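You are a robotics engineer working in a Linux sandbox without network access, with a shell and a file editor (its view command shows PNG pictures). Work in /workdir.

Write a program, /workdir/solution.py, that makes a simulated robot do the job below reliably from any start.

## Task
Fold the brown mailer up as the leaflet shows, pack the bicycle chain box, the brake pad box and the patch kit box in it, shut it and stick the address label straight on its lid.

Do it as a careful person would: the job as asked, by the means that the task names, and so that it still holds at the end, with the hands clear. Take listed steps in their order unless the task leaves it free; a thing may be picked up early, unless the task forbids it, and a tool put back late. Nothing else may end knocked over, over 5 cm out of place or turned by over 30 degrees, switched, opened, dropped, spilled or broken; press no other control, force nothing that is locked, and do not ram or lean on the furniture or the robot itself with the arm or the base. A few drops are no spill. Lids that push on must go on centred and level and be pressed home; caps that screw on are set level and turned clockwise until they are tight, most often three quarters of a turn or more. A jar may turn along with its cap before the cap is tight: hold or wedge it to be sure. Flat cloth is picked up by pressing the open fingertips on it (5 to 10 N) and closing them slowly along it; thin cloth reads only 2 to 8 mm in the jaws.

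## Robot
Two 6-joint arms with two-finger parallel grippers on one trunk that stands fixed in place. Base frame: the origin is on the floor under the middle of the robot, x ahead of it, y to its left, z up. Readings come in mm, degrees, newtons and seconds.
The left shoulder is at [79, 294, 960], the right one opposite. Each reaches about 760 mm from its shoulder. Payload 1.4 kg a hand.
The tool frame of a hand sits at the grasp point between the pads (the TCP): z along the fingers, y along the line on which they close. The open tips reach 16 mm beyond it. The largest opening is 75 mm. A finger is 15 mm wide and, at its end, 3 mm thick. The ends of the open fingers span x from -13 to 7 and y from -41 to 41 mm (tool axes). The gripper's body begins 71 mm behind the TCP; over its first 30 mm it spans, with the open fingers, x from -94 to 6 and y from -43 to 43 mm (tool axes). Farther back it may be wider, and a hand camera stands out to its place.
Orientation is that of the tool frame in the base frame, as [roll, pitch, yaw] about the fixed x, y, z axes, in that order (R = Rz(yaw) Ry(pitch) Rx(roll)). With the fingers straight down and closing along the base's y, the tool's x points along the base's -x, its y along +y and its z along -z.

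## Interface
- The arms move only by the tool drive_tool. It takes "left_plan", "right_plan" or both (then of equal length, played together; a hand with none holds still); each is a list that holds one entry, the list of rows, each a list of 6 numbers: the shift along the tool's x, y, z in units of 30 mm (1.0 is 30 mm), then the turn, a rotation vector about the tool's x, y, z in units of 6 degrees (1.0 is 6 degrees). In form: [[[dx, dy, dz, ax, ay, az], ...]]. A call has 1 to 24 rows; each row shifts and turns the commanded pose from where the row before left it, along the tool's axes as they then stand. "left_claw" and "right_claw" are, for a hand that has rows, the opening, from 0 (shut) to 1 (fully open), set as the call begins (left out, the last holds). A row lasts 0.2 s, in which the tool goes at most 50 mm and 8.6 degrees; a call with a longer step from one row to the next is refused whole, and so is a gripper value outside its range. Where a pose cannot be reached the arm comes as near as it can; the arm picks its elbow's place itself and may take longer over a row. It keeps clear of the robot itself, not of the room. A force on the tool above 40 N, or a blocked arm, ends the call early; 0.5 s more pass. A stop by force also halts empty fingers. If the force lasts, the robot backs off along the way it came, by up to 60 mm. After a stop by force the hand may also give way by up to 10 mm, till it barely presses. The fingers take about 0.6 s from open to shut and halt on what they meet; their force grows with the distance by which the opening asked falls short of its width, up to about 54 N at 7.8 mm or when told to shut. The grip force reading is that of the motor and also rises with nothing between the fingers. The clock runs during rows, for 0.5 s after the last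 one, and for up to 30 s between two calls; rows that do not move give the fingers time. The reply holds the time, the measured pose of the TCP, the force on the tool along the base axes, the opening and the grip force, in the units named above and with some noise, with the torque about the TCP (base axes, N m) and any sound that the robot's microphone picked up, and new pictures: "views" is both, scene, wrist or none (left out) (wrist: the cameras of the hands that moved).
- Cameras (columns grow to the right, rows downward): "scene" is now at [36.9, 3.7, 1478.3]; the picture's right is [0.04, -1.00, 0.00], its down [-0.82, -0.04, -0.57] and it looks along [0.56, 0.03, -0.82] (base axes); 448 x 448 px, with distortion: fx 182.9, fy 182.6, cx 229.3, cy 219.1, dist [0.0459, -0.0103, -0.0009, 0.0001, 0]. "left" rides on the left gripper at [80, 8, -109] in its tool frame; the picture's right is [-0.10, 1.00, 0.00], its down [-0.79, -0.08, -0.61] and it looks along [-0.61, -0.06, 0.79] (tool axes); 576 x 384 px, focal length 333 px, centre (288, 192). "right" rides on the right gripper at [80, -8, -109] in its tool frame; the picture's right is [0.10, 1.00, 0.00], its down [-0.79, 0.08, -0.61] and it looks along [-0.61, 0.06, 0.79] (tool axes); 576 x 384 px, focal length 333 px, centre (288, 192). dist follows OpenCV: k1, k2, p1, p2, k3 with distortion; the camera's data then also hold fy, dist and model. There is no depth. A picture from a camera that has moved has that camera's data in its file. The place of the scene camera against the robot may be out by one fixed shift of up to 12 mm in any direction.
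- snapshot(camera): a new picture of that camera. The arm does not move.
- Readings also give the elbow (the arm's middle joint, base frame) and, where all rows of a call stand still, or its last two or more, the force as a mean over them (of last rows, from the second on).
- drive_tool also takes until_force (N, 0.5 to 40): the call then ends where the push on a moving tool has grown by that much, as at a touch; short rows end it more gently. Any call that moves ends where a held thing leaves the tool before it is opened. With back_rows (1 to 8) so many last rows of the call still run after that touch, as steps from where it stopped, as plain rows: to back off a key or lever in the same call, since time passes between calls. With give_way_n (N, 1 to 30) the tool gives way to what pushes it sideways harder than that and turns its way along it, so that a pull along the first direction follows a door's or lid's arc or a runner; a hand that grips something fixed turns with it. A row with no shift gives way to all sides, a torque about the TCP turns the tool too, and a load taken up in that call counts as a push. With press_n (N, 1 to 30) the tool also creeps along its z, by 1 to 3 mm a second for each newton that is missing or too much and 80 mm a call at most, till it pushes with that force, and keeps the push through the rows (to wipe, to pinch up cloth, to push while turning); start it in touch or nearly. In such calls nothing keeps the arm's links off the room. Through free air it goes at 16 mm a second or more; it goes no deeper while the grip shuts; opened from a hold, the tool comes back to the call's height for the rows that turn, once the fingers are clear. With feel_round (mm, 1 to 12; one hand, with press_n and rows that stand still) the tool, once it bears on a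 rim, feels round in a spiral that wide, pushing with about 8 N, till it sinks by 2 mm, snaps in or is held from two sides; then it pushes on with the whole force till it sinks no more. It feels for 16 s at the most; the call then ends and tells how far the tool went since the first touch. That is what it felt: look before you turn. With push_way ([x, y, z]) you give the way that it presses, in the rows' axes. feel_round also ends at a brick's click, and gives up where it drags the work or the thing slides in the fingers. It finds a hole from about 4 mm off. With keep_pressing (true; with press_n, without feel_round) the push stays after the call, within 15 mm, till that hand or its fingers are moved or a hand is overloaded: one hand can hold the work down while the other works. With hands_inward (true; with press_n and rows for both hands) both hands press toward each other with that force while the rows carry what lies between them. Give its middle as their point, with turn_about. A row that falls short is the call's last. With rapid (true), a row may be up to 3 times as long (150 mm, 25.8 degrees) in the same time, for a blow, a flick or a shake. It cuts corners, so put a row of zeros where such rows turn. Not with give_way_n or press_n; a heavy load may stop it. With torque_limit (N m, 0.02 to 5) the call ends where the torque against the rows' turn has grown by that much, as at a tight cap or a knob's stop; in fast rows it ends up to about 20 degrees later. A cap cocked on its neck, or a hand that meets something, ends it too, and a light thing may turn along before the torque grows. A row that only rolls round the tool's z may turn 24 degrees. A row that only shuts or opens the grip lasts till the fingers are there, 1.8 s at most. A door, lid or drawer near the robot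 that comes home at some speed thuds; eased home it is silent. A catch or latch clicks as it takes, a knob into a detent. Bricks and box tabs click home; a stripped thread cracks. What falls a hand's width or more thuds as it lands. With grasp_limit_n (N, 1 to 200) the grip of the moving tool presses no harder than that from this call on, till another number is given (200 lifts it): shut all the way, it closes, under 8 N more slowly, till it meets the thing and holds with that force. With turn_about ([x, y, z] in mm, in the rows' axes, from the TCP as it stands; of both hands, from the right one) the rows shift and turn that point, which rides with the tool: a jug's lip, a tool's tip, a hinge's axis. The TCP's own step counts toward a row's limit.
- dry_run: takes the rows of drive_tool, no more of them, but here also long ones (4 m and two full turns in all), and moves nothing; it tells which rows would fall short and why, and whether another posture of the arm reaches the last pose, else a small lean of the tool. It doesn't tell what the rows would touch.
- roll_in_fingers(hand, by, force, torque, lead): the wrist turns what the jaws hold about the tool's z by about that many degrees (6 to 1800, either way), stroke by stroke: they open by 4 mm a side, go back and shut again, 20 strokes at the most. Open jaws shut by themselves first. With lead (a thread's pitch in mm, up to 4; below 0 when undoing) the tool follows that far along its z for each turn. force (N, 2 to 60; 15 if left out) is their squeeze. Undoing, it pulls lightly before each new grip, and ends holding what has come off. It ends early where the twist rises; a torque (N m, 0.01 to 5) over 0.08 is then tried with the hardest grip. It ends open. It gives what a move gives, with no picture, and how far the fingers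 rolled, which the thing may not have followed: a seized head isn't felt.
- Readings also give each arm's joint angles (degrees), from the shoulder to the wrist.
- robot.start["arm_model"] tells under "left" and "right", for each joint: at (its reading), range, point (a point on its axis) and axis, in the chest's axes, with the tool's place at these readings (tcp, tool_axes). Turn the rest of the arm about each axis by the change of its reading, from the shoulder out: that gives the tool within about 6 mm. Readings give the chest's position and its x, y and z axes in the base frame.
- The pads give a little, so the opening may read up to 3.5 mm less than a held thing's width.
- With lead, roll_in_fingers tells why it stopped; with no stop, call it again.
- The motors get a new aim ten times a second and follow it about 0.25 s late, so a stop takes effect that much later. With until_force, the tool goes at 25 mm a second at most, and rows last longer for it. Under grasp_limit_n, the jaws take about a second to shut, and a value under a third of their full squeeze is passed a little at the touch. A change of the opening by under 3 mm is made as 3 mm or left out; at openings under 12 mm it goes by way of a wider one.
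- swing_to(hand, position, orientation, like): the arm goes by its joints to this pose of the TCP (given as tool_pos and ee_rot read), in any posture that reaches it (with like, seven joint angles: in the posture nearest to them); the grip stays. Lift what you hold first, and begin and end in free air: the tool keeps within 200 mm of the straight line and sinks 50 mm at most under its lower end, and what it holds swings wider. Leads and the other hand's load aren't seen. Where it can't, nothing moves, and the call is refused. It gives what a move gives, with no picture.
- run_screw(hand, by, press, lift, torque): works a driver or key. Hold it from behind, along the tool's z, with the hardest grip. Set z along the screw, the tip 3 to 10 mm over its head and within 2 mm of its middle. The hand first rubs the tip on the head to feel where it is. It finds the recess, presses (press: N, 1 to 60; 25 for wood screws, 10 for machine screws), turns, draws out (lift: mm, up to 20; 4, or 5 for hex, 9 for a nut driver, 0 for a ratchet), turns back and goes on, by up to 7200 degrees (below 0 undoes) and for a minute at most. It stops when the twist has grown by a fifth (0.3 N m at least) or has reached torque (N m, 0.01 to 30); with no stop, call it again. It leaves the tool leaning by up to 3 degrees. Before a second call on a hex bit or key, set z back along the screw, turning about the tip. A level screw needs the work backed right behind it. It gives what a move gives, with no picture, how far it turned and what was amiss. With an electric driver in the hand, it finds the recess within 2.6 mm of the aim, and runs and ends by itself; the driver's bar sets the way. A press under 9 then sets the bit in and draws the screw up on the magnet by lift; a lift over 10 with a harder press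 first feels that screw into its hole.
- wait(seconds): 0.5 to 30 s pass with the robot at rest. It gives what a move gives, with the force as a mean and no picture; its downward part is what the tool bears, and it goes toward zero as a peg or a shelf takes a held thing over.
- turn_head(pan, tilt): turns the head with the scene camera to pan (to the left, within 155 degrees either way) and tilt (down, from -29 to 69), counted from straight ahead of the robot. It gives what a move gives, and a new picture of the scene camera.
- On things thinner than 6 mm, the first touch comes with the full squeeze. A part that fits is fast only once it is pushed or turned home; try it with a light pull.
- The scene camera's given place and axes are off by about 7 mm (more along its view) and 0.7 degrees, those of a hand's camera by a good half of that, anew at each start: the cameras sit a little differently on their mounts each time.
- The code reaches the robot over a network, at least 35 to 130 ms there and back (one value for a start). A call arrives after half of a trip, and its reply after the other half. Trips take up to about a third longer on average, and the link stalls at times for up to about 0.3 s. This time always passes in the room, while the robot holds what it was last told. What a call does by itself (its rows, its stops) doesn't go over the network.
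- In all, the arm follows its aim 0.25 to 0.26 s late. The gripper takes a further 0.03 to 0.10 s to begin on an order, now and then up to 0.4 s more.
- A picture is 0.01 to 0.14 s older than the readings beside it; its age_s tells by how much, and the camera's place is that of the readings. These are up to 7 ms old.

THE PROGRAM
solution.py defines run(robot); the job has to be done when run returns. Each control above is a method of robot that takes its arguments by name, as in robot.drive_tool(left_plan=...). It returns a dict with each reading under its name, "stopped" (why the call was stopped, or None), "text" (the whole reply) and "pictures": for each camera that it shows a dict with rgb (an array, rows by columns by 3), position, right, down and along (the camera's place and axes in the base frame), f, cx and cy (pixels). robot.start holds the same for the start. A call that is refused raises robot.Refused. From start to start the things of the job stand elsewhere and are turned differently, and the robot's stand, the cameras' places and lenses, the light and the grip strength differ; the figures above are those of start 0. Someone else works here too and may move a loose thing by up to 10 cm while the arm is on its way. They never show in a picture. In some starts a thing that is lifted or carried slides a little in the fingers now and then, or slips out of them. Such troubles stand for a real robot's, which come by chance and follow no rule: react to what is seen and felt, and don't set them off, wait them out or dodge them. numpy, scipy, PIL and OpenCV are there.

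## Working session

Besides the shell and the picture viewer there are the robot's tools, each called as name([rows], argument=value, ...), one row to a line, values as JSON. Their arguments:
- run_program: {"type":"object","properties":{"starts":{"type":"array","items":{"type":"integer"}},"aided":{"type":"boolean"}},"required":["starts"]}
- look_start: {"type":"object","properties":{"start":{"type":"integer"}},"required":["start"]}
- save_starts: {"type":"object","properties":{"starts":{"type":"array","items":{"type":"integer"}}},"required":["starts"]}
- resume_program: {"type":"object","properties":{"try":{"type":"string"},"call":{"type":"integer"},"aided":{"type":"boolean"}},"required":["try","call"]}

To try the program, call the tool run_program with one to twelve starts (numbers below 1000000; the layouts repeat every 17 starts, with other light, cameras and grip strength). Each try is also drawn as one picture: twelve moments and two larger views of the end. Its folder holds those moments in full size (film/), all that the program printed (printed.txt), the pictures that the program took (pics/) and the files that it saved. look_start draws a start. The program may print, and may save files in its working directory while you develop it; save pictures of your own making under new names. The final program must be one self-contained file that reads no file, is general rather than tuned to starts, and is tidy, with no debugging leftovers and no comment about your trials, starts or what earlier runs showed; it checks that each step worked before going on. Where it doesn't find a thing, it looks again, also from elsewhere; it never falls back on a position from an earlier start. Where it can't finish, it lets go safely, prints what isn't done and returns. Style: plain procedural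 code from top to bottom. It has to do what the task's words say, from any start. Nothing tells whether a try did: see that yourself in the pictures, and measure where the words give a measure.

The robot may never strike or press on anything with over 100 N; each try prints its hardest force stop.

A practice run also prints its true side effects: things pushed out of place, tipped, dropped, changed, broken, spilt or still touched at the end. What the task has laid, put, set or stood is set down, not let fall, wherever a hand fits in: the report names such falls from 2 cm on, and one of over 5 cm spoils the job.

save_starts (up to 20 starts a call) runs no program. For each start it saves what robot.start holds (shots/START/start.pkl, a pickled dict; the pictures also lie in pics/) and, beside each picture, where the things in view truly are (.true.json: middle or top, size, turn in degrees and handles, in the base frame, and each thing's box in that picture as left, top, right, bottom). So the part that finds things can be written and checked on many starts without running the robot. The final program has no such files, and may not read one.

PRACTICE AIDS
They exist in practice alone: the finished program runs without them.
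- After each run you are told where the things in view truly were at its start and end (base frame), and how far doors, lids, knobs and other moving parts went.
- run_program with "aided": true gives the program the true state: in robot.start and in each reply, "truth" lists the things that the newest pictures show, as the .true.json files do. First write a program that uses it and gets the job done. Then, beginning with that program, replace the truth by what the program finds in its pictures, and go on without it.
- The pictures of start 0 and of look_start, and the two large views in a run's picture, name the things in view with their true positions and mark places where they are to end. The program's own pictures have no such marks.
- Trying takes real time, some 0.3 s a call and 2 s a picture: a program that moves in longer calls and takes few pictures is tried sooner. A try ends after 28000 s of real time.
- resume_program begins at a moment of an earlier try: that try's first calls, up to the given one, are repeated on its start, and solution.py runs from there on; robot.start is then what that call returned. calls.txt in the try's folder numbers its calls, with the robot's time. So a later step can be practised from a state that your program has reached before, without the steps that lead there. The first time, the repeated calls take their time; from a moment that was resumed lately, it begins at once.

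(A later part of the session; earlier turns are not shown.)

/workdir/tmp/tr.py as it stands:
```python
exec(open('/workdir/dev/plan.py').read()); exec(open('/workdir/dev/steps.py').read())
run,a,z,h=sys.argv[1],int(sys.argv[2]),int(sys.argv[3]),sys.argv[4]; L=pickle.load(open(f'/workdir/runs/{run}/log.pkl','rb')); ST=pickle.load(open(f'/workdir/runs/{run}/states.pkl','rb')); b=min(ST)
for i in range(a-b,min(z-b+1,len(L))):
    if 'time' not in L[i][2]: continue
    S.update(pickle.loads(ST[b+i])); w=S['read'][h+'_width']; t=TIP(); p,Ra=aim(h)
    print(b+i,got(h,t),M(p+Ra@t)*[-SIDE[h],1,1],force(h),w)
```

```bash
cd /workdir; cat final/e_* final/f_*
```

```text
#: Holding the mailer down and moving it
TIP_EDGE = np.array([5, 0, 16.])
CREASES = {'front': np.array([0, -49.2, 1.5]), 'back': np.array([0, 49.2, 1.5]), 'side': np.array([88.4, 0, 1.5])}
def rising(wall, a):
    """The direction in which a wall points when it is folded up by a."""
    return {'front': -Y, 'back': Y, 'side': X}[wall]*cos(a)+Z*sin(a)
def blank(): return bool(max(S['angles']['front'], S['angles']['back']) < 25)
def expect(angles): S['angles'] = {**S['angles'], **angles}
def press(hand, point, R, force, tip=TIP, height=45):
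    """Holds the mailer down at a point with the shut fingertips."""
    travel(hand, put(hand, point+height*Z, R, tip), 0); sight(hand); pose = put(hand, point, R, tip)
    go(hand, moved(pose, 8*Z), pose, pushing(hand, pose, -force*Z, tip), step=8, rest=1); S['held'][hand] = pose
def release(hand, height=50):
    pose = S['held'].pop(hand); go(hand, pose, moved(pose, height*Z), step=12)
def hold_flap(hand, force): press(hand, np.array([114, 12, 3]), facing(hand, (-.533, .308, -.788), (-.5, -.866, 0)), force, height=25)
def hold_floor(hand): press(hand, np.array([23, -3, 3]), leaning(hand, 90, 35.5, 7), 22)
def side_hand(hand, out, near=37): return facing(hand, (-sin(out)*cos(near), sin(near), -cos(out)*cos(near)), (-sin(out)*sin(near), -cos(near), -cos(out)*sin(near)))
def hold_wall(hand):
    """Pinches a locked side wall and bears down on it."""
    def at(z): return put(hand, (85, 4-z/2, z), side_hand(hand, 0, 42))
    travel(hand, at(85), 34); sight(hand); go(hand, at(70)); settle(hand, at(70)); go(hand, at(38), step=10, rest=1); grip(hand, 0, 5, grasp_limit_n=30)
    require(3 < width_of(hand) < 14, 'the side wall is not between the fingers')
    S['held'][hand] = pose_of(hand); go(hand, pushing(hand, pose_of(hand), -14*Z), step=8, rest=1); LOG('@wall', hand)
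def leave_wall(hand):
    S['held'].pop(hand); relax(hand); grip(hand, 30, 3); withdraw(hand, 60); park(hand)
def slide(goal, force=8.):
    """Drags the mailer toward a place, at most 35 degrees round, with a fingertip of each hand."""
    start = S['place']; change = (goal-start)*1.12; change[2] = np.clip(wrap(goal[2]-start[2])*1.12, -35, 35); change[:2] *= min(1, 150/(norm(change[:2])+1))
    midway = rot_z(-start[2]-change[2]/2); across = midway@-Y; across *= min(105, 72/(abs(across[1])+1e-9)); ahead = 18*midway@X
    if S['angles']['back'] > 20: across, ahead = 125*X, 0*X
    def touch(hand, share, R):
        place = start+change*share
        return with_tip(np.array([*place[:2], TABLE+CARD])+rot_z(place[2])@(ahead-SIDE[hand]*across), R)
    def room(turned):
        rooms = [7]
        for share in (0, .5, 1):
            poses = {hand: touch(hand, share, R) for hand, R in turned.items()}; arms = [beads(hand, moved(pose, 30*Z), 0) for hand, pose in poses.items()]
            rooms += [reach(hand, pose) for hand, pose in poses.items()]+[distance_to(blocks, *arm)/4 for arm in arms]+[gap_between(*arms)/3]
        return min(rooms+[distance_to(raised, *beads(hand, touch(hand, 0, R), 0))/2 for hand, R in turned.items() if raised])
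    raised = [panel for panel in mailer_blocks() if panel[1][2] > TABLE+12]; blocks = fixed_blocks()+box_blocks(); leans = [(near, out, yaw) for near in (0, 12, 24, 36) for out in (15, 25, 35) for yaw in (90, 60, 30)]
    turned = max(({hand: turn([-SIDE[hand]*out, -near, 0])@rot_z(-SIDE[hand]*yaw)@DOWN for hand in HANDS} for near, out, yaw in leans), key=room)
    for hand, R in turned.items(): travel(hand, moved(touch(hand, 0, R), 45*Z), 0)
    sight('left'); count = int((norm(change[:2])+2.2*abs(change[2]))/10)+2; paths = {}
    for hand, R in turned.items():
        def dragging(share, pull):
            onward = touch(hand, share+.5, R)[0]-touch(hand, share-.5, R)[0]
            return pushing(hand, touch(hand, share, R), force*(.55*pull*unit(onward)*min(1, norm(onward)/10)-Z))
        poses = [moved(touch(hand, 0, R), z*Z) for z in (35, 25, 16, 8, 0)]+[dragging(0, 0)]*3+[dragging(share, 1) for share in np.linspace(0, 1, count)]
        poses += [dragging(1, 1), dragging(1, 0)]+[moved(touch(hand, 1, R), z*Z) for z in (0, 10, 25, 45)]
        rows = [reading_for(hand, pose) for pose in poses]; paths[hand] = [row for a, b in zip([S['command'][hand]]+rows, rows) for row in (between(a, b, .5), b)]
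    drive(paths); S['place'] = start+change/1.12; park(*HANDS); look()
def carry(goal):
    """Takes the front wall between the fingers and moves the mailer to a place."""
    def holding(hand, slant, share):
        pose = on_wall(hand, 'front', min(S['angles']['front'], 90), 25, 38, slant); middle = spot(hand, 0*Z); change = (goal-S['place'])*share; T = rot_z(change[2])
        return middle+change*[1, 1, 0]+T@(pose[0]-middle), T@pose[1]
    def room(option): return min(8, *[reach(option[0], holding(*option, share)) for share in (0, 1)], distance_to(surroundings(), *beads(option[0], holding(*option, 0), 30)))
    hand, slant = max([(hand, slant) for slant in (35, 20, 50) for hand in HANDS], key=room)
    travel(hand, backed(holding(hand, slant, 0), 45), 30); sight(hand); go(hand, holding(hand, slant, 0), step=12); settle(hand, holding(hand, slant, 0)); grip(hand, 0, 5, grasp_limit_n=20)
    go(hand, *[moved(holding(hand, slant, share), sag(hand)) for share in (.25, .5, .75, 1)], step=10, twist=3, rest=1); settle(hand, holding(hand, slant, 1))
    S['place'] = goal; relax(hand); grip(hand, 30, 3); withdraw(hand, 50); park(hand); look()
def misplaced(goal, distance=14, angle=4): return norm((S['place']-goal)[:2]) > distance or abs(wrap(S['place'][2]-goal[2])) > angle
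def bring_to(goal, distance=14, angle=4):
    for _ in range(8):
        if not misplaced(goal, distance, angle): return
        if S['angles']['front'] > 60: carry(goal)
        else: slide(goal)
    require(not misplaced(goal, 2*distance, 2*angle), 'the mailer could not be moved to a place to work on it')
#: The front and back walls. Card springs back by two fifths, so each crease is bent far past square
def tip_up():
    """With the back wall held down, lifts the front edge by friction so that the floor stays tilted."""
    hand = 'right'; force = 7.5; pivot = np.array([62, 49.2, 0])
    R = facing(hand, (0, sin(6.5), -cos(6.5)), X); tip = finger(hand, R, 50, -Y)
    def arc(a, r): return put(hand, pivot+r*rising('front', a), R, tip)
    def push(a, r, inward, up): return pushing(hand, arc(a, r), way(hand, -inward*(rising('front', a)+.2*X)+up*rising('front', a+90)), tip)
    def radius(): return norm((got(hand, tip)-pivot)[1:])
    travel(hand, moved(arc(0, 162), 35*Z), 50); sight(hand)
    go(hand, moved(arc(0, 162), 6*Z), push(0, 162, 0, -2), step=8, rest=1)
    go(hand, push(0, 155, 1, -2), push(0, 155, .6*force, -2), step=6, rest=1)
    go(hand, push(0, radius(), force, -2), step=6, rest=1)
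    for a in range(6, 47, 8): go(hand, push(a, radius(), force, 1.5 if a > 8 else .7), step=5)
    LOG('@tipped', hand, tip); pause(2); r = radius()
    go(hand, *[push(46-22*share, r, force*(1-share), 1.5*(1-share)) for share in (.25, .5, .75, 1)], arc(24, r+22), step=6)
    look({'floor': 20}, (hand,))
def wall_hand(hand, along, slant): return facing(hand, -cos(slant)*along-sin(slant)*X, cos(slant)*X-sin(slant)*along)
def on_wall(hand, wall, a, out, up, slant):
    """The pose that pinches a wall folded by a, this far out to the side and up from its crease."""
    sideways = np.interp(a, [120, 160], [0, -25]); edge = cos(sideways)*X+sin(sideways)*rising(wall, a+90); along = rising(wall, a)
    return put(hand, CREASES[wall]+85*X+(out-85)*edge+up*along, facing(hand, -cos(slant)*along-sin(slant)*edge, cos(slant)*edge-sin(slant)*along))
def bend_pinched(hand, wall, hold, first, most, force, places):
    """Bends a pinched wall to the angle most and eases it back, moving the mailer through the two places meanwhile."""
    def bent(a, down): return pushing(hand, on_wall(hand, wall, a, *hold), -down*Z)
    def angle():
        normal = pose_of(hand)[1][:, 1]@axes_for(hand)
        return atan(-normal@rising(wall, 0), normal[2]) % 180
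    start = S['place']; path = []; a = most
    for share in np.linspace(0, 1, 11):
        S['place'] = start+(places[0]-start)*min(1, 1.6*share); path.append(bent(first+(most-first)*share, force*share**2))
    go(hand, *path, twist=5, rest=1)
    for _ in range(3):
        if abs(most-angle()) > 1.5: a += most-angle(); go(hand, bent(a, force), rest=1)
    LOG('@bent', hand, angle()); pause(3); path = []
    for share in np.linspace(0, 1, 8):
        S['place'] = places[0]+(places[1]-places[0])*max(0, 2*share-1); path.append(bent(a+(.585*most+2-a)*min(1, 1.3*share), 0))
    go(hand, *path, rest=1); relax(hand); grip(hand, 30, 3); withdraw(hand, 60)
def raise_walls():
    """Tilts the floor up, takes the front wall and stands the mailer on its back wall, which bends both creases."""
    bring_to(S['stages']['flat'], 12, 3); hand = 'right'; bent = S['angles']['floor']+S['angles']['back']
    press('left', np.array([28, 96, 3]), facing('left', (-.761, -.204, -.616), X), 22, TIP_EDGE)
    if bent > 8: look({'floor': bent, 'back': 0}, (hand,))
    for _ in range(2):
        if S['angles']['floor'] < 12: tip_up()
    tilt = S['angles']['floor']; require(tilt >= 12, 'the front edge did not stay up')
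    def carrying(a, wall=None):
        along = rising('front', np.interp(a, [20, 55, 90, 112], [45, 66, 92, 112]) if wall is None else wall)
        return put(hand, CREASES['back']+55*X+98.4*rising('front', a)+28*along, wall_hand(hand, along, 35))
    def taking(): return put(hand, CREASES['back']+55*X+126.4*rising('front', tilt), wall_hand(hand, rising('front', 48), 35))
    travel(hand, backed(taking(), 70), 40); sight(hand); go(hand, taking(), step=12); settle(hand, taking()); grip(hand, 0, 5)
    track(hand, *[carrying(a) for a in (22, 34, 46, 58, 70, 80, 90, 98, 105, 105)]); LOG('@stood', hand); pause(3)
    ease(hand, *[carrying(a) for a in (95, 80, 66)], step=12); expect({'floor': 66})
    release('left', 20); go('left', put('left', (110, 96, 80), aim_of('left')[1], TIP_EDGE)); park('left')
    go(hand, *[carrying(a, 70) for a in (50, 35, 20, 10, 5)], step=12); S['place'] = S['stages']['stood']; expect({'floor': 0})
    go(hand, carrying(5, 70), carrying(0, 70), step=8, twist=3, rest=1)
    bend_pinched(hand, 'front', (55, 28, 35), 70, 85, 4, [S['place']]*2); expect({'front': 47, 'back': 50}); park(hand); look()
def fold_back():
    """Pinches the back wall by its left ear and bends it over."""
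    bring_to(S['stages']['stood'], 35, 9); hand = 'left'; rest = S['angles']['back']; a = max(rest, 52); hold = (97, 42, 57)
    def taking(): return moved(on_wall(hand, 'back', a, *hold), way(hand, 80*(rising('back', rest)-rising('back', a)))*[1, 1, .3])
    travel(hand, backed(taking(), 50), 40); sight(hand); settle(hand, backed(taking(), 50)); track(hand, backed(taking(), 25), taking()); grip(hand, 0, 5)
    bend_pinched(hand, 'back', hold, a, 152, 7, [S['stages']['over'], S['stages']['work']-[-2, -4, 4]]); expect({'back': 84}); park(hand); look()
def fold_front():
    """Pushes the front wall over with a fingertip while the other hand holds a side flap."""
    bring_to(S['stages']['work']); hold_flap('left', 28); hand = 'right'; R = wall_hand(hand, rising('front', 54), 25); first = min(S['angles']['front']-18, 70)
    def behind(a): return put(hand, CREASES['front']-45*X+46*rising('front', a)-4.5*rising('front', a+90), R)
    travel(hand, backed(behind(first), 50), 0); sight(hand); go(hand, behind(first), step=12)
    track(hand, *[behind(a) for a in np.linspace(first, 151, 9)[1:]]); arrive(hand, behind(151)); LOG('@front', hand); pause(3)
    ease(hand, *[behind(a) for a in np.linspace(151, 85, 6)[1:]], step=10); go(hand, behind(70), backed(behind(70), 50))
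    expect({'front': 87, **{hand+' front ear': -13 for hand in HANDS}}); park(hand); release('left', 25); park('left'); look()
#: The ears. Each row of a table gives a fold angle and how the hand leans there
EAR_LEANS = {'back': [(20, 12, 43, 27), (60, -8, 44, 28), (100, -24, 47, 29), (135, -32, 48, 30)], 'front': [(0, -45, 42, 26), (70, -30, 48, 22), (145, -30, 50, 20)]}
def lean_from(table, hand, a):
    angles, *leans = zip(*table)
    return leaning(hand, *[np.interp(a, angles, column) for column in leans])
def fold_ear(hand, wall):
    """Pushes an ear round from behind. Its wall gives way to upright at first; at the end a low push spares the wall."""
    def behind(a):
        upright = np.interp(a, [first+15, first+45, 90, 140], [rest, 91, 89, max(rest, 80)]); up = np.interp(a, [40, 115], [26, 13]) if wall == 'back' else 15
        inward = rising(wall, upright+90); outside = sin(a)*X-cos(a)*inward; R = lean_from(EAR_LEANS[wall], hand, a)
        return put(hand, CREASES[wall]+85*X+up*rising(wall, upright)+36*(cos(a)*X+sin(a)*inward)+1.5*outside, R, nose(hand, R, -outside))
    first = max(S['angles'][hand+' '+wall+' ear']-29, -38); rest = S['angles'][wall]
    travel(hand, backed(behind(first), 55), 0); sight(hand); go(hand, behind(first), step=12)
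    go(hand, *[behind(a) for a in np.linspace(first+15, 128, 10)], step=5); track(hand, behind(142), limit=6); arrive(hand, behind(142), 2, 3, limit=6); LOG('@ear', hand); pause(2)
    ease(hand, *[behind(a) for a in (120, 97, 75)], step=10); go(hand, behind(60), backed(behind(60), 55)); expect({hand+' '+wall+' ear': 79})
def open_ears(hand): return [wall for wall in ('back', 'front') if S['angles'][hand+' '+wall+' ear'] < 67 and S['angles'][hand+' outer'] < 20]
def fold_ears(hand):
    holder = OTHER[hand]; bring_to(S['stages']['work'])
    if holder in S['locked']: hold_wall(holder)
    else: hold_flap(holder, 18)
    for wall in open_ears(hand): fold_ear(hand, wall)
    park(hand)
    if holder in S['locked']: leave_wall(holder)
    else: release(holder, 25); park(holder)
    look()
#: The side walls: outer wall, top strip and inner wall, whose tab locks in a slot of the floor
ROLL = ((89, 78, 36), (89, 95, 35), (89, 112, 35), (89, 126, 36), (89, 138, 39), (89, 149, 42), (90, 158, 42))
def side_angles(hand): return [S['angles'][hand+' '+part] for part in ('outer', 'top', 'inner')]
def expect_side(hand, *angles): expect(dict(zip([hand+' '+part for part in ('outer', 'top', 'inner')], angles)))
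def creased(hand): return sum(side_angles(hand)[1:]) > 38
def looks_shut(hand):
    outer, top, inner = side_angles(hand)
    return outer > 82 and top+inner > 155
def lock_in(hand):
    S['locked'].add(hand); expect_side(hand, 90, 88, 92); expect({hand+' front ear': 90, hand+' back ear': 90})
def catch_side(hand, force=6.):
    """Lifts the flat flap's edge by friction, so that it stays far enough off the table for a fingertip."""
    R = side_hand(hand, 6.5, 32); tip = finger(hand, R, 50, X)+5*X; pivot = np.array([147, -18, 0.])
    def ray(a): return rising('side', a)
    def arc(a, r): return put(hand, pivot+r*ray(a), R, tip)
    def push(a, r, load): return pushing(hand, arc(a, r), way(hand, load), tip)
    def polar():
        x, _, z = got(hand, tip)-pivot
        return atan(z, x), math.hypot(x, z)
    travel(hand, moved(arc(0, 67), 40*Z), 50); sight(hand)
    go(hand, moved(arc(0, 67), 6*Z), push(0, 67, -2*Z), step=8, rest=1)
    go(hand, push(0, 59, -X-2*Z), push(0, 59, -.6*force*X-2*Z), step=6, rest=1)
    go(hand, push(0, polar()[1], -force*X-2*Z), step=6, rest=1)
    for nudge in range(12):
        a, r = polar(); LOG('@@catch', hand, tip, a, r); harder = 1+.08*max(0, nudge-4)
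        if a > 40: break
        go(hand, push(max(a, 0)+(9 if a < 5 else 13 if a < 20 else 10), r, harder*(-force*ray(a+3)+min(2.4, .7+a/22)*ray(a+90))), step=5)
    LOG('@caught', hand, tip); pause(1.5)
    go(hand, push(a-10, r, -.7*force*ray(a-10)), push(a-20, r, -.4*force*ray(a-20)), arc(a-27, r), arc(a-32, r+20), put(hand, (235, -18, 60), R, tip), step=7)
    expect_side(hand, 0, 6, 6)
def edge_of(hand):
    """Where the side flap's free edge is."""
    outer, top, inner = side_angles(hand)
    return CREASES['side']+55.2*rising('side', outer)+6.7*rising('side', outer+top)+53.5*rising('side', outer+top+inner)
def forking(hand, x, z, out, width, down=0.):
    """The outer fingertip of the parted jaws at this place by the side flap, bearing down with this force."""
    R = side_hand(hand, out); tip = finger(hand, R, width, X)
    return pushing(hand, put(hand, (x, 6, z), R, tip), way(hand, (-.3*down, 0, -down)), tip)
def crease_side(hand):
    """Takes the flap between the parted fingers and turns them upright. One fingertip holds the outer wall down, so the top crease bends."""
    x, _, z = edge_of(hand); width = float(np.clip(.74*z-.67*(x-144)+22, 40, 75)); inside = forking(hand, 146, 6, 48, width)
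    travel(hand, forking(hand, 215, 45, 40, width), width); sight(hand); go(hand, forking(hand, 215, 14, 46, width), step=12); settle(hand, forking(hand, 214, 9, 46, width)); offset = sag(hand)*[1, 1, .6]
    go(hand, *[moved(forking(hand, x, 5, 47, width), offset) for x in (211, 190)], step=6, rest=1); LOG('@under', hand, finger(hand, aim_of(hand)[1], width, X))
    track(hand, forking(hand, 168, 6, 48, width), inside, step=7, limit=7); arrive(hand, inside, 2, 2, limit=7); LOG('@in', hand, finger(hand, aim_of(hand)[1], width, X))
    for width in np.arange(18, width-5, 11)[::-1]: track(hand, forking(hand, 146, 6, 48, width), claw=width, limit=7)
    go(hand, *[forking(hand, 146, 5, out, 18, down) for out, down in ((36, 3), (22, 5), (8, 7), (-8, 7))], step=6, twist=4, rest=2); LOG('@creased', hand, finger(hand, aim_of(hand)[1], width, X)); pause(2)
    go(hand, *[forking(hand, 147, 5, out, 18, down) for out, down in ((6, 5), (22, 3), (36, 0))], step=8, twist=5); grip(hand, 45, 2); withdraw(hand, 80)
    look({hand+' outer': 0, hand+' top': 54, hand+' inner': 6}, (hand,))
def raise_side(hand):
    """Lifts the outer wall with one finger of the open hand, the flap swinging past the other."""
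    def under(r, a, width=75):
        R = side_hand(hand, np.interp(a, [14, 72], [50, 58])-(75-width)/3)
        return put(hand, CREASES['side']+r*rising('side', a), R, finger(hand, R, width, X))
    first = max(3, side_angles(hand)[0]-22); start = under(72 if first < 10 else 50, first)
    travel(hand, backed(start, 75), 75); sight(hand); go(hand, start, step=12, rest=1)
    if first < 10: track(hand, under(60, 3), under(51, 5), limit=8); arrive(hand, under(51, 5), 2, 2, limit=8)
    track(hand, *[under(r, a) for r, a in ((48.5, 14), (47.5, 26), (46, 42), (43.5, 58)) if a > first], step=7, limit=10)
    track(hand, under(41, 72), under(41, 83), limit=8); arrive(hand, under(41, 83), 2, 2, limit=8)
    track(hand, under(40, 84, 62), claw=62, rest=1, limit=8); LOG('@up', hand)
def rolling(hand, outer, fold, depth):
    """The pose and opening with one fingertip on the outer wall and one on the inner, depth mm past the top."""
    outside = CREASES['side']+38*rising('side', outer)+3.2*rising('side', outer-90)
    inside = CREASES['side']+55.2*rising('side', outer)+6.7*rising('side', outer+fold/2)+depth*rising('side', outer+fold)+3.2*rising('side', outer+fold-90)
    outside[2] = min(outside[2], inside[2]); span = inside-outside; width = norm(span)-3.4; R = side_hand(hand, atan(span[2], -span[0]), 40)
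    return put(hand, outside+3*Y, R, finger(hand, R, width, X)), width
def roll_side(hand, stages):
    for stage in stages:
        pose, width = rolling(hand, *stage); track(hand, pose, claw=width, rest=1, limit=9)
    LOG('@rolled', hand); require(tip_of(hand)[2] < (pose[0]+pose[1]@TIP)[2]+12, 'the fingers are caught on top of the side wall')
def draw_walls(hand):
    """Presses on both ears of this side and closes the jaws a little, which draws the front and back walls upright."""
    R = leaning(hand, 90, 15, 1); x = 86.5+27*cos(np.mean([S['angles'][hand+' '+wall+' ear'] for wall in ('front', 'back')]))
    def on_ears(inward, z, force=0): return pushing(hand, put(hand, (x-inward, 0, z), R), way(hand, -force*(Z+.07*X)))
    relax(OTHER[hand]); release(hand, 65)
    for aside in (0, 5, -5):
        go(hand, on_ears(-8, 85), claw=66, rest=1); sight(hand, 3); go(hand, on_ears(aside, 70), rest=1); settle(hand, on_ears(aside, 66))
        go(hand, on_ears(aside, 55), on_ears(aside+2, 54, 18), step=7, rest=1); LOG('@@ears', hand)
        if got(hand)[2] > 42: break
        relax(hand); go(hand, moved(aim_of(hand), (80-got(hand)[2])*Z), step=12)
    require(got(hand)[2] > 42, 'the fingers missed the ears')
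    for width, z, inward in ((58, 53, 5), (51, 51, 8), (46, 50, 10)): go(hand, on_ears(aside+inward, z, 18), claw=width, rest=1)
    S['held'][hand] = pose_of(hand); LOG('@drawn', hand)
def lock_side(hand):
    """Squeezes the double wall shut, then slides the eased jaws down it until its tab clicks into the slot."""
    holder = OTHER[hand]; pose = rolling(hand, 90, 178, 41)[0]; clicks = S['clicks']
    grip(hand, 0, 5, grasp_limit_n=9); LOG('@@closed', hand)
    if holder in S['locked']: go(holder, moved(S['held'][holder], 10*Z), step=10)
    go(hand, pose, claw=0, rest=2, grasp_limit_n=25); LOG('@@closed', hand)
    for squeeze in (9, 14, 7):
        go(hand, pose, claw=0, rest=6, grasp_limit_n=200); LOG('@squeezed', hand); closed = width_of(hand) < 9.6; held = pose_of(hand)
        for force in (9, 14, 18, 21):
            if not closed or S['clicks'] > clicks or got(hand)[2] < 11: break
            go(hand, pushing(hand, moved(held, -2*Z), -force*Z), claw=0, step=8, rest=3, grasp_limit_n=squeeze); LOG('@@push', hand, force)
        relax(hand)
        if S['clicks'] > clicks: return lock_in(hand)
        grip(hand, width_of(hand)+4, 3); go(hand, pose, step=8)
def leave_side(hand):
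    """Takes the fingers off a side wall. One that is not locked springs against them, so the other hand holds the floor down."""
    holder = OTHER[hand]; relax(hand)
    if hand not in S['locked'] and got(holder)[2] < 25: go(holder, pushing(holder, S['held'].get(holder, pose_of(holder)), -22*Z), step=10, rest=1)
    elif hand not in S['locked']: relax(holder); S['held'][holder] = pose_of(holder); release(holder, 45); hold_floor(holder)
    grip(hand, max(width_of(hand), 22 if hand in S['locked'] else 36), 3, grasp_limit_n=200); LOG('@leaving', hand); withdraw(hand, 65)
    if hand not in S['locked']: expect_side(hand, 65, 65, 70)
def straddle(hand):
    """Lowers the parted fingers over a double wall that stands shut but is not locked."""
    pose = rolling(hand, 90, 178, 41)[0]
    travel(hand, backed(pose, 85), 34); sight(hand); go(hand, backed(pose, 66)); settle(hand, backed(pose, 66)); go(hand, pose, step=10, rest=1)
def crease_top(hand):
    for _ in range(3):
        if creased(hand): return
        if edge_of(hand)[2] < 24: catch_side(hand)
        crease_side(hand)
    require(creased(hand), 'the top of the side wall did not bend')
def roll_in(hand, standing):
    """Brings a side wall up and over its ears, unless it stands so already, and locks it."""
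    holder = OTHER[hand]
    if standing: straddle(hand)
    else: raise_side(hand); roll_side(hand, ROLL[:3]); expect_side(hand, 90, 74, 34)
    if holder in S['locked']: go(holder, pushing(holder, S['held'][holder], -11*Z), step=10)
    else: draw_walls(holder)
    if not standing: roll_side(hand, ROLL[3:])
    expect_side(hand, 90, 75, 100); lock_side(hand)
def fold_side(hand):
    """A side wall counts as locked when its tab has clicked, or when it stands shut after being locked twice."""
    holder = OTHER[hand]; bring_to(S['stages']['work'], 25, 7); standing = looks_shut(hand); hold_floor(holder); crease_top(hand)
    try: roll_in(hand, standing)
    finally: leave_side(hand)
    if hand in S['locked']: seat_side(hand)
    park(hand); release(holder, 70); park(holder); look()
    if standing and looks_shut(hand): lock_in(hand)
def seat_side(hand):
    """Presses on a double wall's top so that its tab goes fully home."""
    def above(z, force=0): return pushing(hand, put(hand, (83.5, 0, z), side_hand(hand, 10, 40)), -force*Z)
    travel(hand, above(80), 0); sight(hand); go(hand, above(68), rest=1); settle(hand, above(66))
    go(hand, above(60), above(58, 8), above(58, 15), step=6, rest=3); LOG('@seated', hand); go(hand, above(60), above(100), step=10)
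```

```bash
cd /workdir; cat final/d_* final/j_*
```

```text
#: Looking. One Kalman filter holds the errors of both hands and of the scene camera, and the mailer's place
PARTS = {'left': slice(0, 15), 'right': slice(15, 30), 'scene': slice(30, 36)}
PLACE = slice(36, 39)
HAND_DOUBT = [.6, .8, .8, 2.5, 2.5, 2.5, .4, .4, .4, 5, 5, 6, 5, 4, 3]
WALL_STATES = [(outer, top, inner) for outer in (0, 15, 30, 45, 60, 75) for top, inner in ((0, 0), (25, 5), (54, 6), (60, 35), (65, 70))]+[(90, 83, 97)]
def begin(robot):
    S.update(robot=robot, read=robot.start, clicks=0, things={}, packed=[], locked=set(), astray=set(), labelled=False, held={}, carried={}, place=None, table=np.array([250., -450, 500]), angles=dict.fromkeys(NAMES, 0.))
    S['error'] = {name: np.zeros(part.stop-part.start) for name, part in PARTS.items()}
    S['doubt'] = np.diag(np.square(HAND_DOUBT*2+[.7, .7, .7, 8, 8, 10]+[50, 50, 20.]))
    S['command'] = {hand: read_pose(hand) for hand in HANDS}
    S['load'] = {hand: np.zeros((0, 3)) for hand in HANDS}
def camera_pose(shot, error):
    """The true axes and place of the camera that took a shot, given its errors."""
    if shot['camera'] == 'scene': return np.array([shot['right'], shot['down'], shot['along']]).T@turn(error[:3]), shot['position']+error[3:]
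    p, R = truly(shot['camera'], shot['arms'][shot['camera']][0], error); eye, axes = CAMERA_MOUNT[shot['camera']]
    return R@axes@turn(error[6:9]), p+R@(eye+error[9:12])
def shoot(camera):
    picture = S['robot'].snapshot(camera=camera)['pictures'][camera]
    return dict(picture, camera=camera, arms={hand: (read_pose(hand), width_of(hand)) for hand in HANDS})
def view_of(shot):
    parts = [part for hand, (pose, width) in shot['arms'].items() for part in arm_parts(hand, truly(hand, pose), width)]
    return make_view(shot, *camera_pose(shot, S['error'][shot['camera']]), parts)
def observe(views, place, angles, place_doubt, angle_doubt, spans=(9, 6, 4, 3), least=.6):
    """Fits the mailer, starting from place and angles, and takes a good fit into the filter. Returns the share found and the samples."""
    doubt = S['doubt'].copy(); jump = place-S['place']; jump[2] = wrap(jump[2])
    doubt[PLACE, PLACE] += np.diag(np.square(place_doubt)+(norm(jump[:2]) > 8)*jump**2)
    slopes = np.zeros((20+6*len(views), 39)); slopes[:3, PLACE] = np.eye(3); noise = [1e-3]*3+[max(angle_doubt[name], .01) for name in NAMES]
    for i, view in enumerate(views):
        error = S['error'][view['camera']]; noise += [.02]*3+[.1]*3 if view['camera'] == 'scene' else [.3]*3+[.8]*3
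        for j, e in enumerate(np.eye(len(error))):
            R, eye = camera_pose(view, error+.05*e); slopes[20+6*i:26+6*i, PARTS[view['camera']].start+j] = np.r_[turn_of(view['R'].T@R), eye-view['eye']]/.05
    prior = slopes@doubt@slopes.T+np.diag(np.square(noise)); rest = np.r_[[angles[name] for name in NAMES], np.zeros(6*len(views))]; mean = np.r_[place-jump, rest]
    x, covariance, share, count = fit_mailer(views, np.r_[place, rest], mean, prior, spans)
    if share >= least:
        gain = doubt@slopes.T@np.linalg.inv(prior); change = gain@(x-mean); S['doubt'] = doubt+gain@(covariance-prior)@gain.T
        S['place'] = np.array([x[0], x[1], wrap(x[2]+90)-90]); S['angles'] = dict(zip(NAMES, x[3:20]))
        for name, part in PARTS.items(): S['error'][name] = S['error'][name]+change[part]
    return share, count
def loose_creases():
    """The creases that no locked side wall holds fast."""
    fast = [hand+' '+part for hand in S['locked'] for part in ('outer', 'top', 'inner', 'front ear', 'back ear')]
    return [name for name in NAMES if name not in fast]
def doubts(fold, tilt=0.): return {**dict.fromkeys(NAMES, 0.), **dict.fromkeys(loose_creases(), fold), 'floor': tilt}
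def scene_view(): return view_of(shoot('scene'))
def find_mailer():
    """Searches the whole table for the mailer with the scene camera, the hands out of the way."""
    for aside in (0, 1, 2):
        for hand in HANDS:
            if aside: travel(hand, moved(PARK[hand], np.array([-20*aside, 25*aside*SIDE[hand], 50*aside])))
            else: park(hand)
        view = scene_view(); S['table'] = table_edges(view); front, right, left = S['table']
        trials = [(x, y, yaw) for x in np.arange(front+60, front+330, 45) for y in np.arange(right+200, left-150, 45) for yaw in range(-260, 90, 20)]
        scores = np.array([likeness([view], trial, S['angles']) for trial in trials])
        places = [search_place([view], trials[i], S['angles'], (16, 8, 4, 2)) for i in np.argsort(-scores)[:8]]
        S['place'] = max(places, key=lambda place: likeness([view], place, S['angles']))
        share = observe([view], S['place'], S['angles'], (40, 40, 20), doubts(.5), least=.35)[0]; LOG('found', S['place'], S['table'], share)
        if share >= .35: return
    require(False, 'the mailer was not found')
def viewpoint(hand, target, yaw, pitch, roll, distance):
    """A pose whose camera sees the target beside the fingers. The hand leans and turns more where it needs the room."""
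    options = []; blocks = fixed_blocks(); other = other_arm(hand)
    for aside in (0, 15, 30, 45):
        for more in (0, 5, 10, 15, 20, 25, 30, -5, -10, -15, -20):
            R = rot_z(-SIDE[hand]*(yaw+aside))@rot_y(-pitch-more)@rot_x(SIDE[hand]*roll)@DOWN
            p = target-R@(unit([-.42, 0, .9])*distance+CAMERA_MOUNT[hand][0]); pose = (np.array([p[0], p[1], max(p[2], target[2]+60)]), R); arm = beads(hand, pose, 75)
            options.append((min(reach(hand, pose), distance_to(blocks, *arm)/5, gap_between(arm, other)/4), pose))
            if options[-1][0] >= 6: return pose
    return max(options, key=lambda option: option[0])[1]
def fit_camera_mount(hand, shots):
    """Finds where a camera sits on its hand from where it sees the fingertips."""
    tips = [(shot, find_tips(shot, hand, shot['arms'][hand][1])) for shot in shots]; tips = [(shot, found) for shot, found in tips if found is not None]; eye, R = CAMERA_MOUNT[hand]
    def misses(x):
        seen = [project(dict(shot, R=R@turn(x[:3]), eye=eye+x[3:]), tip_corners(shot['arms'][hand][1]))-found for shot, found in tips]
        return np.r_[np.ravel(seen)/.8, x/HAND_DOUBT[6:12]]
    fit = least_squares(misses, np.zeros(6), loss='soft_l1'); part = slice(PARTS[hand].start+6, PARTS[hand].start+12)
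    S['error'][hand][6:12] = fit.x; S['doubt'][part, part] = np.linalg.inv(fit.jac.T@fit.jac); LOG('mount', hand, [int(shot['arms'][hand][1]) for shot, found in tips], fit.x, abs(fit.fun).max())
def calibrate():
    """Learns each arm's errors from pictures of the flat blank in varied postures."""
    shots = []
    for hand in HANDS:
        for yaw, pitch, roll, distance, claw in ((0, 5, 0, 350, 75), (75, 5, 0, 330, 0), (10, 15, -30, 330, 75), (45, 25, 15, 320, 0), (0, 35, 0, 260, 75), (0, 20, -42, 250, 0), (90, 35, 10, 270, 40)):
            travel(hand, viewpoint(hand, spot(hand, (0, 15, 0)), yaw, pitch, roll, distance)); grip(hand, claw, 3); shots.append(shoot(hand))
        park(hand); fit_camera_mount(hand, [shot for shot in shots if shot['camera'] == hand])
    doubt = S['doubt'].copy(); first = S['place']; shots.append(shoot('scene'))
    for _ in range(2):
        S['doubt'] = doubt.copy(); S['place'] = first; good = []
        for shot in shots:
            view = view_of(shot)
            for steps in ((), (8, 4, 2), (32, 16, 8, 4, 2)):
                place = search_place([view], S['place'], S['angles'], steps)
                if observe([view], place, dict.fromkeys(NAMES, 0.), (.1, .1, .05), doubts(.3), (20, 14, 9, 6, 4, 3), .72)[0] >= .72:
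                    good.append(shot['camera'])
                    break
    S['table'] = table_edges(view_of(shots[-1])); LOG('table', S['table']); LOG('errors', len(good), *S['error'].values(), S['place'])
    require(min(good.count(hand) for hand in HANDS) >= 3, 'the cameras could not be calibrated on the blank')
def read_mailer(views, changed):
    """Searches place and fold angles in the views, starting from what was seen last and from the changes that are expected."""
    expected = {**S['angles'], **changed}; starts = []
    names = [name for name in loose_creases() if (name in changed or not S['held']) and (name != 'floor' or expected['floor'] > 1)]
    for angles in (expected, S['angles']):
        place = search_place(views, S['place'], angles, (2,) if S['held'] else (32, 16, 8, 4, 2)); starts.append((likeness(views, place, angles), place, angles))
    _, place, angles = max(starts, key=lambda start: start[0])
    for hand in HANDS:
        if hand+' outer' in names:
            trials = [angles]+[{**angles, hand+' outer': outer, hand+' top': top, hand+' inner': inner} for outer, top, inner in WALL_STATES]
            angles = max(trials, key=lambda trial: likeness(views, place, trial)+3*(trial is angles))
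    for offsets in (np.arange(-120, 121, 12), np.array([-8, -4, 4, 8])):
        angles = search_angles(views, place, angles, expected, names, offsets); place = search_place(views, place, angles, (1,) if S['held'] else (4, 2, 1))
    return observe(views, place, angles, (10, 10, 5), {**doubts(6., 6.*('floor' in names)), 'lid': 3})[0]
def overlook(hand, yaw):
    """A view of the whole mailer or, while the other hand holds it, of this hand's half."""
    if OTHER[hand] in S['held']: return viewpoint(hand, spot(hand, (100, -5, 20)), yaw, 24, 0, 300)
    return viewpoint(hand, spot(hand, (0, 15, 40)), yaw, 12, 0, 340)
def look(expected=None, hands=HANDS):
    """Measures the mailer with the cameras of these hands; expected names the fold angles that should have changed."""
    for attempt in range(3):
        before = S['angles']; S['angles'] = {**before, **(expected or {})}; shots = []
        for hand in hands:
            for yaw in (50,) if len(hands) == 2 else (75, 10):
                travel(hand, overlook(hand, yaw-15*attempt), 0); shots.append(shoot(hand))
            park(hand)
        S['angles'] = before; aimed = S['place']; share = read_mailer([view_of(shot) for shot in shots], expected or {}); LOG('look', share)
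        if share >= .6 and norm((S['place']-aimed)[:2]) < 60: return
        if share >= .6: expected = None
        elif len(hands) == 2: find_mailer()
    require(False, 'the mailer could not be measured')
def sight(hand, shift=1.):
    """Checks from close by that the mailer lies within about shift of where it was seen, and refines where the hand is against it."""
    view = view_of(shoot(hand)); poses = panel_poses(S['place'], S['angles']); inside = view['card'][silhouette(view, poses) > 0]
    share, count = observe([view], S['place'], S['angles'], (shift, shift, shift/2), doubts(2., 2.*(S['angles']['floor'] > 1)), (int(10+2*shift), 9, 6, 4, 3), .65); LOG('sight', hand, share, count)
    require(share > .3 or count < 40 or (inside < 0).mean() < .15, 'the mailer is not where it was seen')
def table_grid(z, round_place=None):
    front, right, left = S['table']
    if round_place is None: return grid(np.arange(front-10, front+470, 4.), np.arange(right, left-10, 4.), z)
    return grid(*[round_place[i]+np.arange(-150, 151, 4.) for i in (0, 1)], z)
def spot_thing(name, view, round_place=None):
    if name == 'label': return spot_label(view, LABEL_SIZE, table_grid(LABEL_HEIGHT, round_place))
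    return spot_box(view, *BOXES[name], table_grid(TABLE+15, round_place))
def nearer_hand(place): return 'left' if place[1] > 40 else 'right'
def keep_thing(name, place): S['things'][name] = np.array([place[0], place[1], wrap(place[2]+90, 180)-90])
def find_things(names):
    """Finds the boxes or the label roughly, from more and more places until all are seen well."""
    park(*HANDS); best = dict.fromkeys(names, .33); sweeps = [(hand, (x, y*SIDE[hand], TABLE)) for x, y in ((400, 360), (540, 300), (340, 200), (560, 100), (520, 440)) for hand in HANDS]
    for hand, target in [('scene', None), ('left', None), ('right', None)]+sweeps:
        unsure = [name for name in names if best[name] < (.7 if name == 'label' else .58)]
        if not unsure: return
        if target: travel(hand, viewpoint(hand, np.array(target), 0, 5, 0, 380), 0)
        view = view_of(shoot(hand))
        for name in unsure:
            place, share = spot_thing(name, view)
            if share > best[name]: best[name] = share; keep_thing(name, place)
        if target: park(hand)
        LOG('things', hand, list(best.values()))
    require(min(best.values()) > .33, 'not found: '+', '.join(name for name in names if best[name] <= .33))
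def look_at(hand, name):
    """Measures a box or the label from close by."""
    for attempt, (yaw, distance) in enumerate(((0, 290), (25, 330), (0, 310), (-25, 330), (10, 350))):
        if attempt == 2: find_things([name])
        place = S['things'][name]; height = LABEL_HEIGHT if name == 'label' else TABLE+15; heading = -SIDE[hand]*atan(place[1]-300*SIDE[hand], place[0]-60)
        travel(hand, viewpoint(hand, np.array([*place[:2], height]), heading+yaw, 15 if name == 'label' else 0, 0, distance), 0)
        seen, share = spot_thing(name, view_of(shoot(hand)), place); LOG('look at', name, seen, share)
        if share > .4: keep_thing(name, seen)
        if share > (.75 if name == 'label' else .6) and norm((seen-place)[:2]) < 45: return S['things'][name]
    require(False, 'the '+name+' could not be measured')
#: The job
def choose_stages():
    """Chooses the places at which the mailer is worked on, within both arms' reach and clear of what stands round it."""
    blocks = fixed_blocks()[1:]; place = S['place']
    def lying(place): return min(18, distance_to(blocks, [*place[:2], TABLE]+EDGE_POINT@rot_z(place[2]).T))
    def working(place):
        S['place'] = place; poses = [(hand, pose) for hand in HANDS for pose in (forking(hand, 215, 14, 47, 40), put(hand, (105, 25, 24), leaning(hand, -8, 44, 28)))]
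        return min(16, *[distance_to(blocks, *beads(hand, pose, 40)) for hand, pose in poses])
    flat = max(np.array([(372, y, -92.5) for y in (42, 50, 58)]), key=lying); work = max(np.array([(410, y, -91.) for y in (76, 86, 66, 96, 56, 46, 36)]), key=working)
    S['stages'] = {'flat': flat, 'stood': np.array([385, 50, -67.]), 'over': np.array([412, 70, -68.]), 'work': work}; S['place'] = place; LOG('stages', flat, work)
    S['open mailer'] = [block(work, (186, 108, 58)), block(work, (250, 10, 200), offset=52)]
def next_step():
    """The first thing that is still to do, as its description, a function and its arguments; None when all is done."""
    angles = S['angles']; unlocked = [hand for hand in HANDS[::-1] if hand not in S['locked']]
    for name in in_the_way() if unlocked else []: return 'moving the '+name+' aside', clear_away, name
    if len(unlocked) == 2 and all(len(open_ears(hand)) == 2 for hand in HANDS):
        if blank(): return 'raising the front and back walls', raise_walls
        if angles['back'] < 68: return 'folding the back wall', fold_back
        if angles['front'] < 70: return 'folding the front wall', fold_front
    for hand in unlocked:
        if open_ears(hand): return 'folding the '+hand+' ears', fold_ears, hand
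    for hand in unlocked: return 'folding the '+hand+' side wall', fold_side, hand
    for name in BOXES:
        if name not in S['packed']: return 'packing the '+name, pack, name
    if angles['lid'] < 80:
        for hand in HANDS[::-1]:
            if angles[hand+' wing'] < 80: return 'folding the '+hand+' wing', fold_wing, hand
        if angles['tuck'] < 35: return 'bending the tuck flap', bend_tuck
        return 'shutting the lid', shut_lid
    if not S['labelled']: return 'sticking the label on', stick_label
def let_go():
    """Frees both hands from whatever they touch, the one that holds the mailer down last, and moves them out of the way."""
    for hand in sorted(HANDS, key=lambda hand: hand in S['held']):
        if norm(pose_of(hand)[0]-PARK[hand][0]) > 30 and tip_of(hand)[2] < TABLE+200:
            if hand in S['carried'] and holds(hand, S['carried'][hand]): put_away(hand)
            open_hand(hand, min(75, width_of(hand)+14*(width_of(hand) > 1))); away = backed(aim_of(hand), 50)
            if reach(hand, away) > 0: go(hand, away, step=12)
        S['load'][hand] = np.zeros((0, 3)); S['carried'].pop(hand, None)
    S['held'].clear(); park(*HANDS)
def recover():
    """Lets go and measures the mailer anew."""
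    for attempts_left in (2, 1, 0):
        try:
            let_go(); look()
            return
        except Exception as trouble:
            LOG('TROUBLE', 'recovering', trouble); require(attempts_left, str(trouble))
def prepare(robot):
    begin(robot); park(*HANDS); S['read'] = robot.turn_head(pan=0, tilt=58)
    find_mailer(); calibrate(); find_things([*BOXES, 'label']); look_at('right', 'label'); park('right'); choose_stages()
def work(last=None):
    tries = {}
    while step := next_step():
        what, action, *arguments = step; tries[what] = tries.get(what, 0)+1; LOG('STEP', what)
        if last and what.startswith(last): return
        require(tries[what] <= D.get('tries', 6)+3*what.startswith(('moving', 'packing')), what+' did not succeed')
        try: action(*arguments)
        except Exception as trouble:
            print('Trouble while '+what+':', trouble); LOG('TROUBLE', trouble); recover()
def run(robot):
    prepare(robot); work()
```

```bash
cd /workdir; cat seg.sh; cat dev/tr.py; cat dev/hooks.py; ls runs | tail -12; sh seg.sh 088_start207 70 130 | cut -c1-260 | head -60
```

```text
# sh seg.sh RUN first last [grep -v]
echo "== $1"; awk -v a=$2 -v b=$3 '$1+0>=a && $1+0<=b' /workdir/runs/$1/out.txt | grep -Ev "${4:-@@catch|sight|route|TROUBLE}" | sed -E 's/\. / /g; s/\.\]/]/g; s/ +/ /g; s/\[ /[/g; s/ ?\(the readings.*//; s/; the commanded.*//' | cut -c1-${W:-170}
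"""python3 dev/tr.py RUN first last"""
exec(open('/workdir/dev/off.py').read())
load(sys.argv[1])
for c in range(int(sys.argv[2]),int(sys.argv[3])+1):
    if c not in D['St']: continue
    state(c); r=S['read']; t=''
    for h in HANDS:
        if norm(pose_of(h)[0]-PARK[h][0])>30:
            p=aim_of(h); t+=' %s %s aim %s F%s w%.0f'%(h[0].upper(),got(h).round().astype(int),((p[0]+p[1]@TIP-spot(h,0*Z))@axes_for(h)).round().astype(int),(-np.array(r[h+'_wrist_force'])@axes_for(h)).round().astype(int),r[h+'_width'])
    print(c,' '.join(t.split()),'gap %d'%gap_between(other_arm('left'),other_arm('right')), 't%.0f'%r['time'])
import pickle, traceback, time, sys
np.set_printoptions(precision=1, suppress=True, linewidth=250)
D = dict(out=None, known={}, truth={}, calls=0, states={}, shots=[], base=0)
KEY = {'front': 'fw', 'back': 'bw', 'lid': 'l', 'tuck': 'tf'}
for _h in HANDS: KEY.update({_h+' '+n: _h[0]+k for n, k in (('front ear', 'fe'), ('back ear', 'be'), ('wing', 'lw'), ('outer', 'ow'), ('top', 'wt'), ('inner', 'iw'))})
def fmt(v):
    if isinstance(v, (float, np.floating)): return '%.2f' % v if abs(v) < 1 else '%.1f' % v
    if isinstance(v, list): return '['+' '.join(map(fmt, v))+']'
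    return ' '.join(str(v).split())
def true_place(name='brown mailer'):
    t = D['truth'].get(name); return None if t is None else np.array([*t['centre'][:2], t['yaw']])
def true_angles(): return ' '.join('%s%s%d' % (k, '=' if k in D['fresh'] else '~', round(D['known'][k])) for k in KEY.values() if abs(D['known'].get(k, 0)) > 3)
def LOG(tag, *a):
    extra = ''
    if tag == 'route' and a[2] > 5 or tag in ('mount', 'things'): return
    if tag == 'errors': a = (a[0], a[1][:6], a[2][:6])
    if tag == 'route': a = (a[0], [int(i) for i in a[1]], a[2])
    if tag in ('look', 'sight', 'found') and D['known']:
        off = {k: S['angles'][n]-D['known'][k] for n, k in KEY.items() if k in D['fresh']}; e = S['place']-true_place(); e[2] = wrap(e[2])
        extra = 'at %s err %s %s' % (S['place'].round(), e, ' '.join('%s%+d' % (k, v) for k, v in off.items() if abs(v) > 4))+(' | '+true_angles() if tag == 'look' else '')
        if S['angles']['floor'] > 1: extra += ' tilt %.0f' % S['angles']['floor']
    elif tag == 'look' : extra = 'at %s ' % S['place'].round()+' '.join('%s=%d' % (k, S['angles'][n]) for n, k in KEY.items() if abs(S['angles'][n]) > 3)
    if tag == 'look at' and D['known'] and a[1] is not None:
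        t = true_place('address label' if a[0] == 'label' else a[0])
        if t is not None: e = a[1]-t; e[2] = wrap(e[2], 180); extra = 'err %s' % e
    if tag.startswith('@'):
        hand = a[0]; a = (hand[0], got(hand, *[x for x in a[1:2] if isinstance(x, np.ndarray)]).round(), (-np.array(S['read'][hand+'_wrist_force'])@axes_for(hand)).round(), 'w%.0f' % width_of(hand))+tuple(x for x in a[1:] if not isinstance(x, np.ndarray))
        if D['known'] and not tag.startswith('@@'):
            old = dict(D['known']); S['robot'].snapshot(camera=hand); t = D['truth']['brown mailer']
            extra = ' '.join('%s=%d' % (k, round(v)) for k, v in D['known'].items() if abs(v-old.get(k, 0)) > 1.5)+' B%s t%d' % ((true_place()-S['place']+D.get('gauge', 0)).round().astype(int), t['tilt'])
    if tag == 'look' and D['known']: D['gauge'] = S['place']-true_place()
    print(D['base']+D['calls'], tag, *map(fmt, a), extra, file=D['out'], flush=True)
    if D.get('strict'):
        if tag == 'TROUBLE' or tag == 'STEP' and a[0] == D.get('step') and a[0][:4] not in ('movi', 'pack'): raise KeyError('strict')
        if tag == 'STEP': D['step'] = a[0]
class Recorder:
    def __init__(s, robot): s.r = robot; s.start = robot.start; s.Refused = robot.Refused
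    def __getattr__(s, n):
        def g(**k):
            D['states'][D['base']+D['calls']] = keep = pickle.dumps({k: v for k, v in S.items() if k != 'robot'})
            r = getattr(s.r, n)(**k); D['calls'] += 1; T = r.get('truth')
            if n == 'dry_run': return r
            if n == 'snapshot':
                if T:
                    now = {''.join(w[0] for w in t['name'].split()[2:]): t['now'] for t in T if 'now' in t and t['name'].startswith('brown')}
                    D['fresh'] = set(now) | D.get('fresh', set()); D['known'].update(now); D['truth'].update({t['name']: t for t in T})
                pic = dict(r['pictures'][k['camera']]); pic['rgb'] = cv2.imencode('.webp', pic['rgb'], [cv2.IMWRITE_WEBP_QUALITY, 101])[1]
                D['shots'].append(dict(call=D['base']+D['calls'], camera=k['camera'], pic=pic, known=dict(D['known']), truth=T, by=[f.name for f in traceback.extract_stack()[-5:-1]]))
            else:
                if not {'travel', 'park'} & {f.name for f in traceback.extract_stack()}: D['fresh'] = set()
                for l in r['text'].split('\n'):
                    if any(w in l for w in ('short', 'click', 'thud', 'topped', 'sound')): print(D['base']+D['calls'], '!!', l[-90:], file=D['out'], flush=True)
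            return r
        return g
def again(robot, run, call):
    S.update(pickle.loads(pickle.load(open('/workdir/runs/%s/states.pkl' % run, 'rb'))[call])); S['robot'] = robot; D['base'] = call
    if 'time' in robot.start: S['read'] = robot.start
job = globals().get('run')
def run(robot):
    D['out'] = open('out.txt', 'w'); t0 = time.time(); c0 = time.process_time()
    try: globals().get('main', job)(Recorder(robot))
    except Exception: print('CRASH', [(f.name, f.lineno) for f in traceback.extract_tb(sys.exc_info()[2])[-5:]], repr(sys.exc_info()[1])[:200], file=D['out'])
    finally:
        D['states'][D['base']+D['calls']] = pickle.dumps({k: v for k, v in S.items() if k != 'robot'})
        print('END calls', D['calls'], 'sim', S['read']['time'], 'real %d cpu %d' % (time.time()-t0, time.process_time()-c0), file=D['out'], flush=True)
        pickle.dump(D['states'], open('states.pkl', 'wb')); pickle.dump(D['shots'], open('shots.pkl', 'wb'))
def resume(robot, points):
    best = None
    for run, call in points:
        st = pickle.loads(pickle.load(open('/workdir/runs/%s/states.pkl' % run, 'rb'))[call]); d = norm(np.array(st['read']['right_tool_pos'])-robot.start['right_tool_pos'])+norm(np.array(st['read']['left_tool_pos'])-robot.start['left_tool_pos'])+abs(st['read']['time']-robot.start['time']) if 'right_tool_pos' in robot.start else abs(st['read']['time']-robot.start.get('time', 0))
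        if best is None or d < best[0]: best = (d, run, call)
    again(robot, *best[1:]); print('RESUMED', best, file=D['out'], flush=True)
def once(name, first):
    real = globals()[name]
    def patched(*a): globals()[name] = real; return first(*a)
    globals()[name] = patched
086_start2
086_start5
086_start9
087_start1
088_start204
088_start207
088_start208
088_start211
088_start214
088_start217
088_start219
088_start220
== 088_start207
73 STEP raising the front and back walls 
77 !! ped in row 24 (left hand): the arm was blocked
91 look 0.87 at [450 140 -102] err [3.2 2.3 -0.6] | 
91 STEP raising the front and back walls 
95 !! he arm was blocked (hand on something outside)
109 look 0.87 at [447 139 -101] err [1.8 1.8 0.3] lbe-4 | 
109 STEP raising the front and back walls 
113 !! ped in row 24 (left hand): the arm was blocked
127 look 0.84 at [442 139 -99] err [2.1 2.6 -0.3] lbe-5 | 
127 STEP raising the front and back walls 
```

```bash
cd /workdir; python3 dev/tr.py 088_start207 73 80; sed -n 75,80p runs/088_start207/calls.txt | cut -c1-600
```

```text
73  gap 414 t108
74 L [106 5 50] aim [106 5 48] F[ 0 -1 0] w0 gap 436 t112
75 L [106 5 50] aim [106 5 48] F[ 1 0 -1] w0 R [103 28 50] aim [102 30 48] F[-2 0 0] w0 gap 107 t115
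76 L [106 5 50] aim [106 6 48] F[ 1 0 -1] w0 R [103 28 50] aim [103 30 48] F[-2 0 0] w0 gap 107 t115
77 L [82 1 11] aim [82 1 11] F[ 0 -1 0] w0 R [119 30 12] aim [119 30 12] F[0 0 0] w0 gap 103 t122
78 L [81 -2 8] aim [82 1 11] F[0 0 0] w0 R [123 28 8] aim [119 30 12] F[1 0 0] w0 gap 104 t122
79 L [81 -2 8] aim [82 1 11] F[ 0 -1 0] w0 R [123 28 8] aim [119 30 12] F[0 1 0] w0 gap 104 t124
80 L [101 -40 34] aim [103 -33 41] F[1 0 2] w0 R [123 28 8] aim [119 30 12] F[1 0 0] w0 gap 135 t125
75 115.2 s drive_tool
76 115.3 s snapshot
77 121.5 s drive_tool
78 122.5 s drive_tool
79 123.7 s drive_tool
80 125.3 s drive_tool
```

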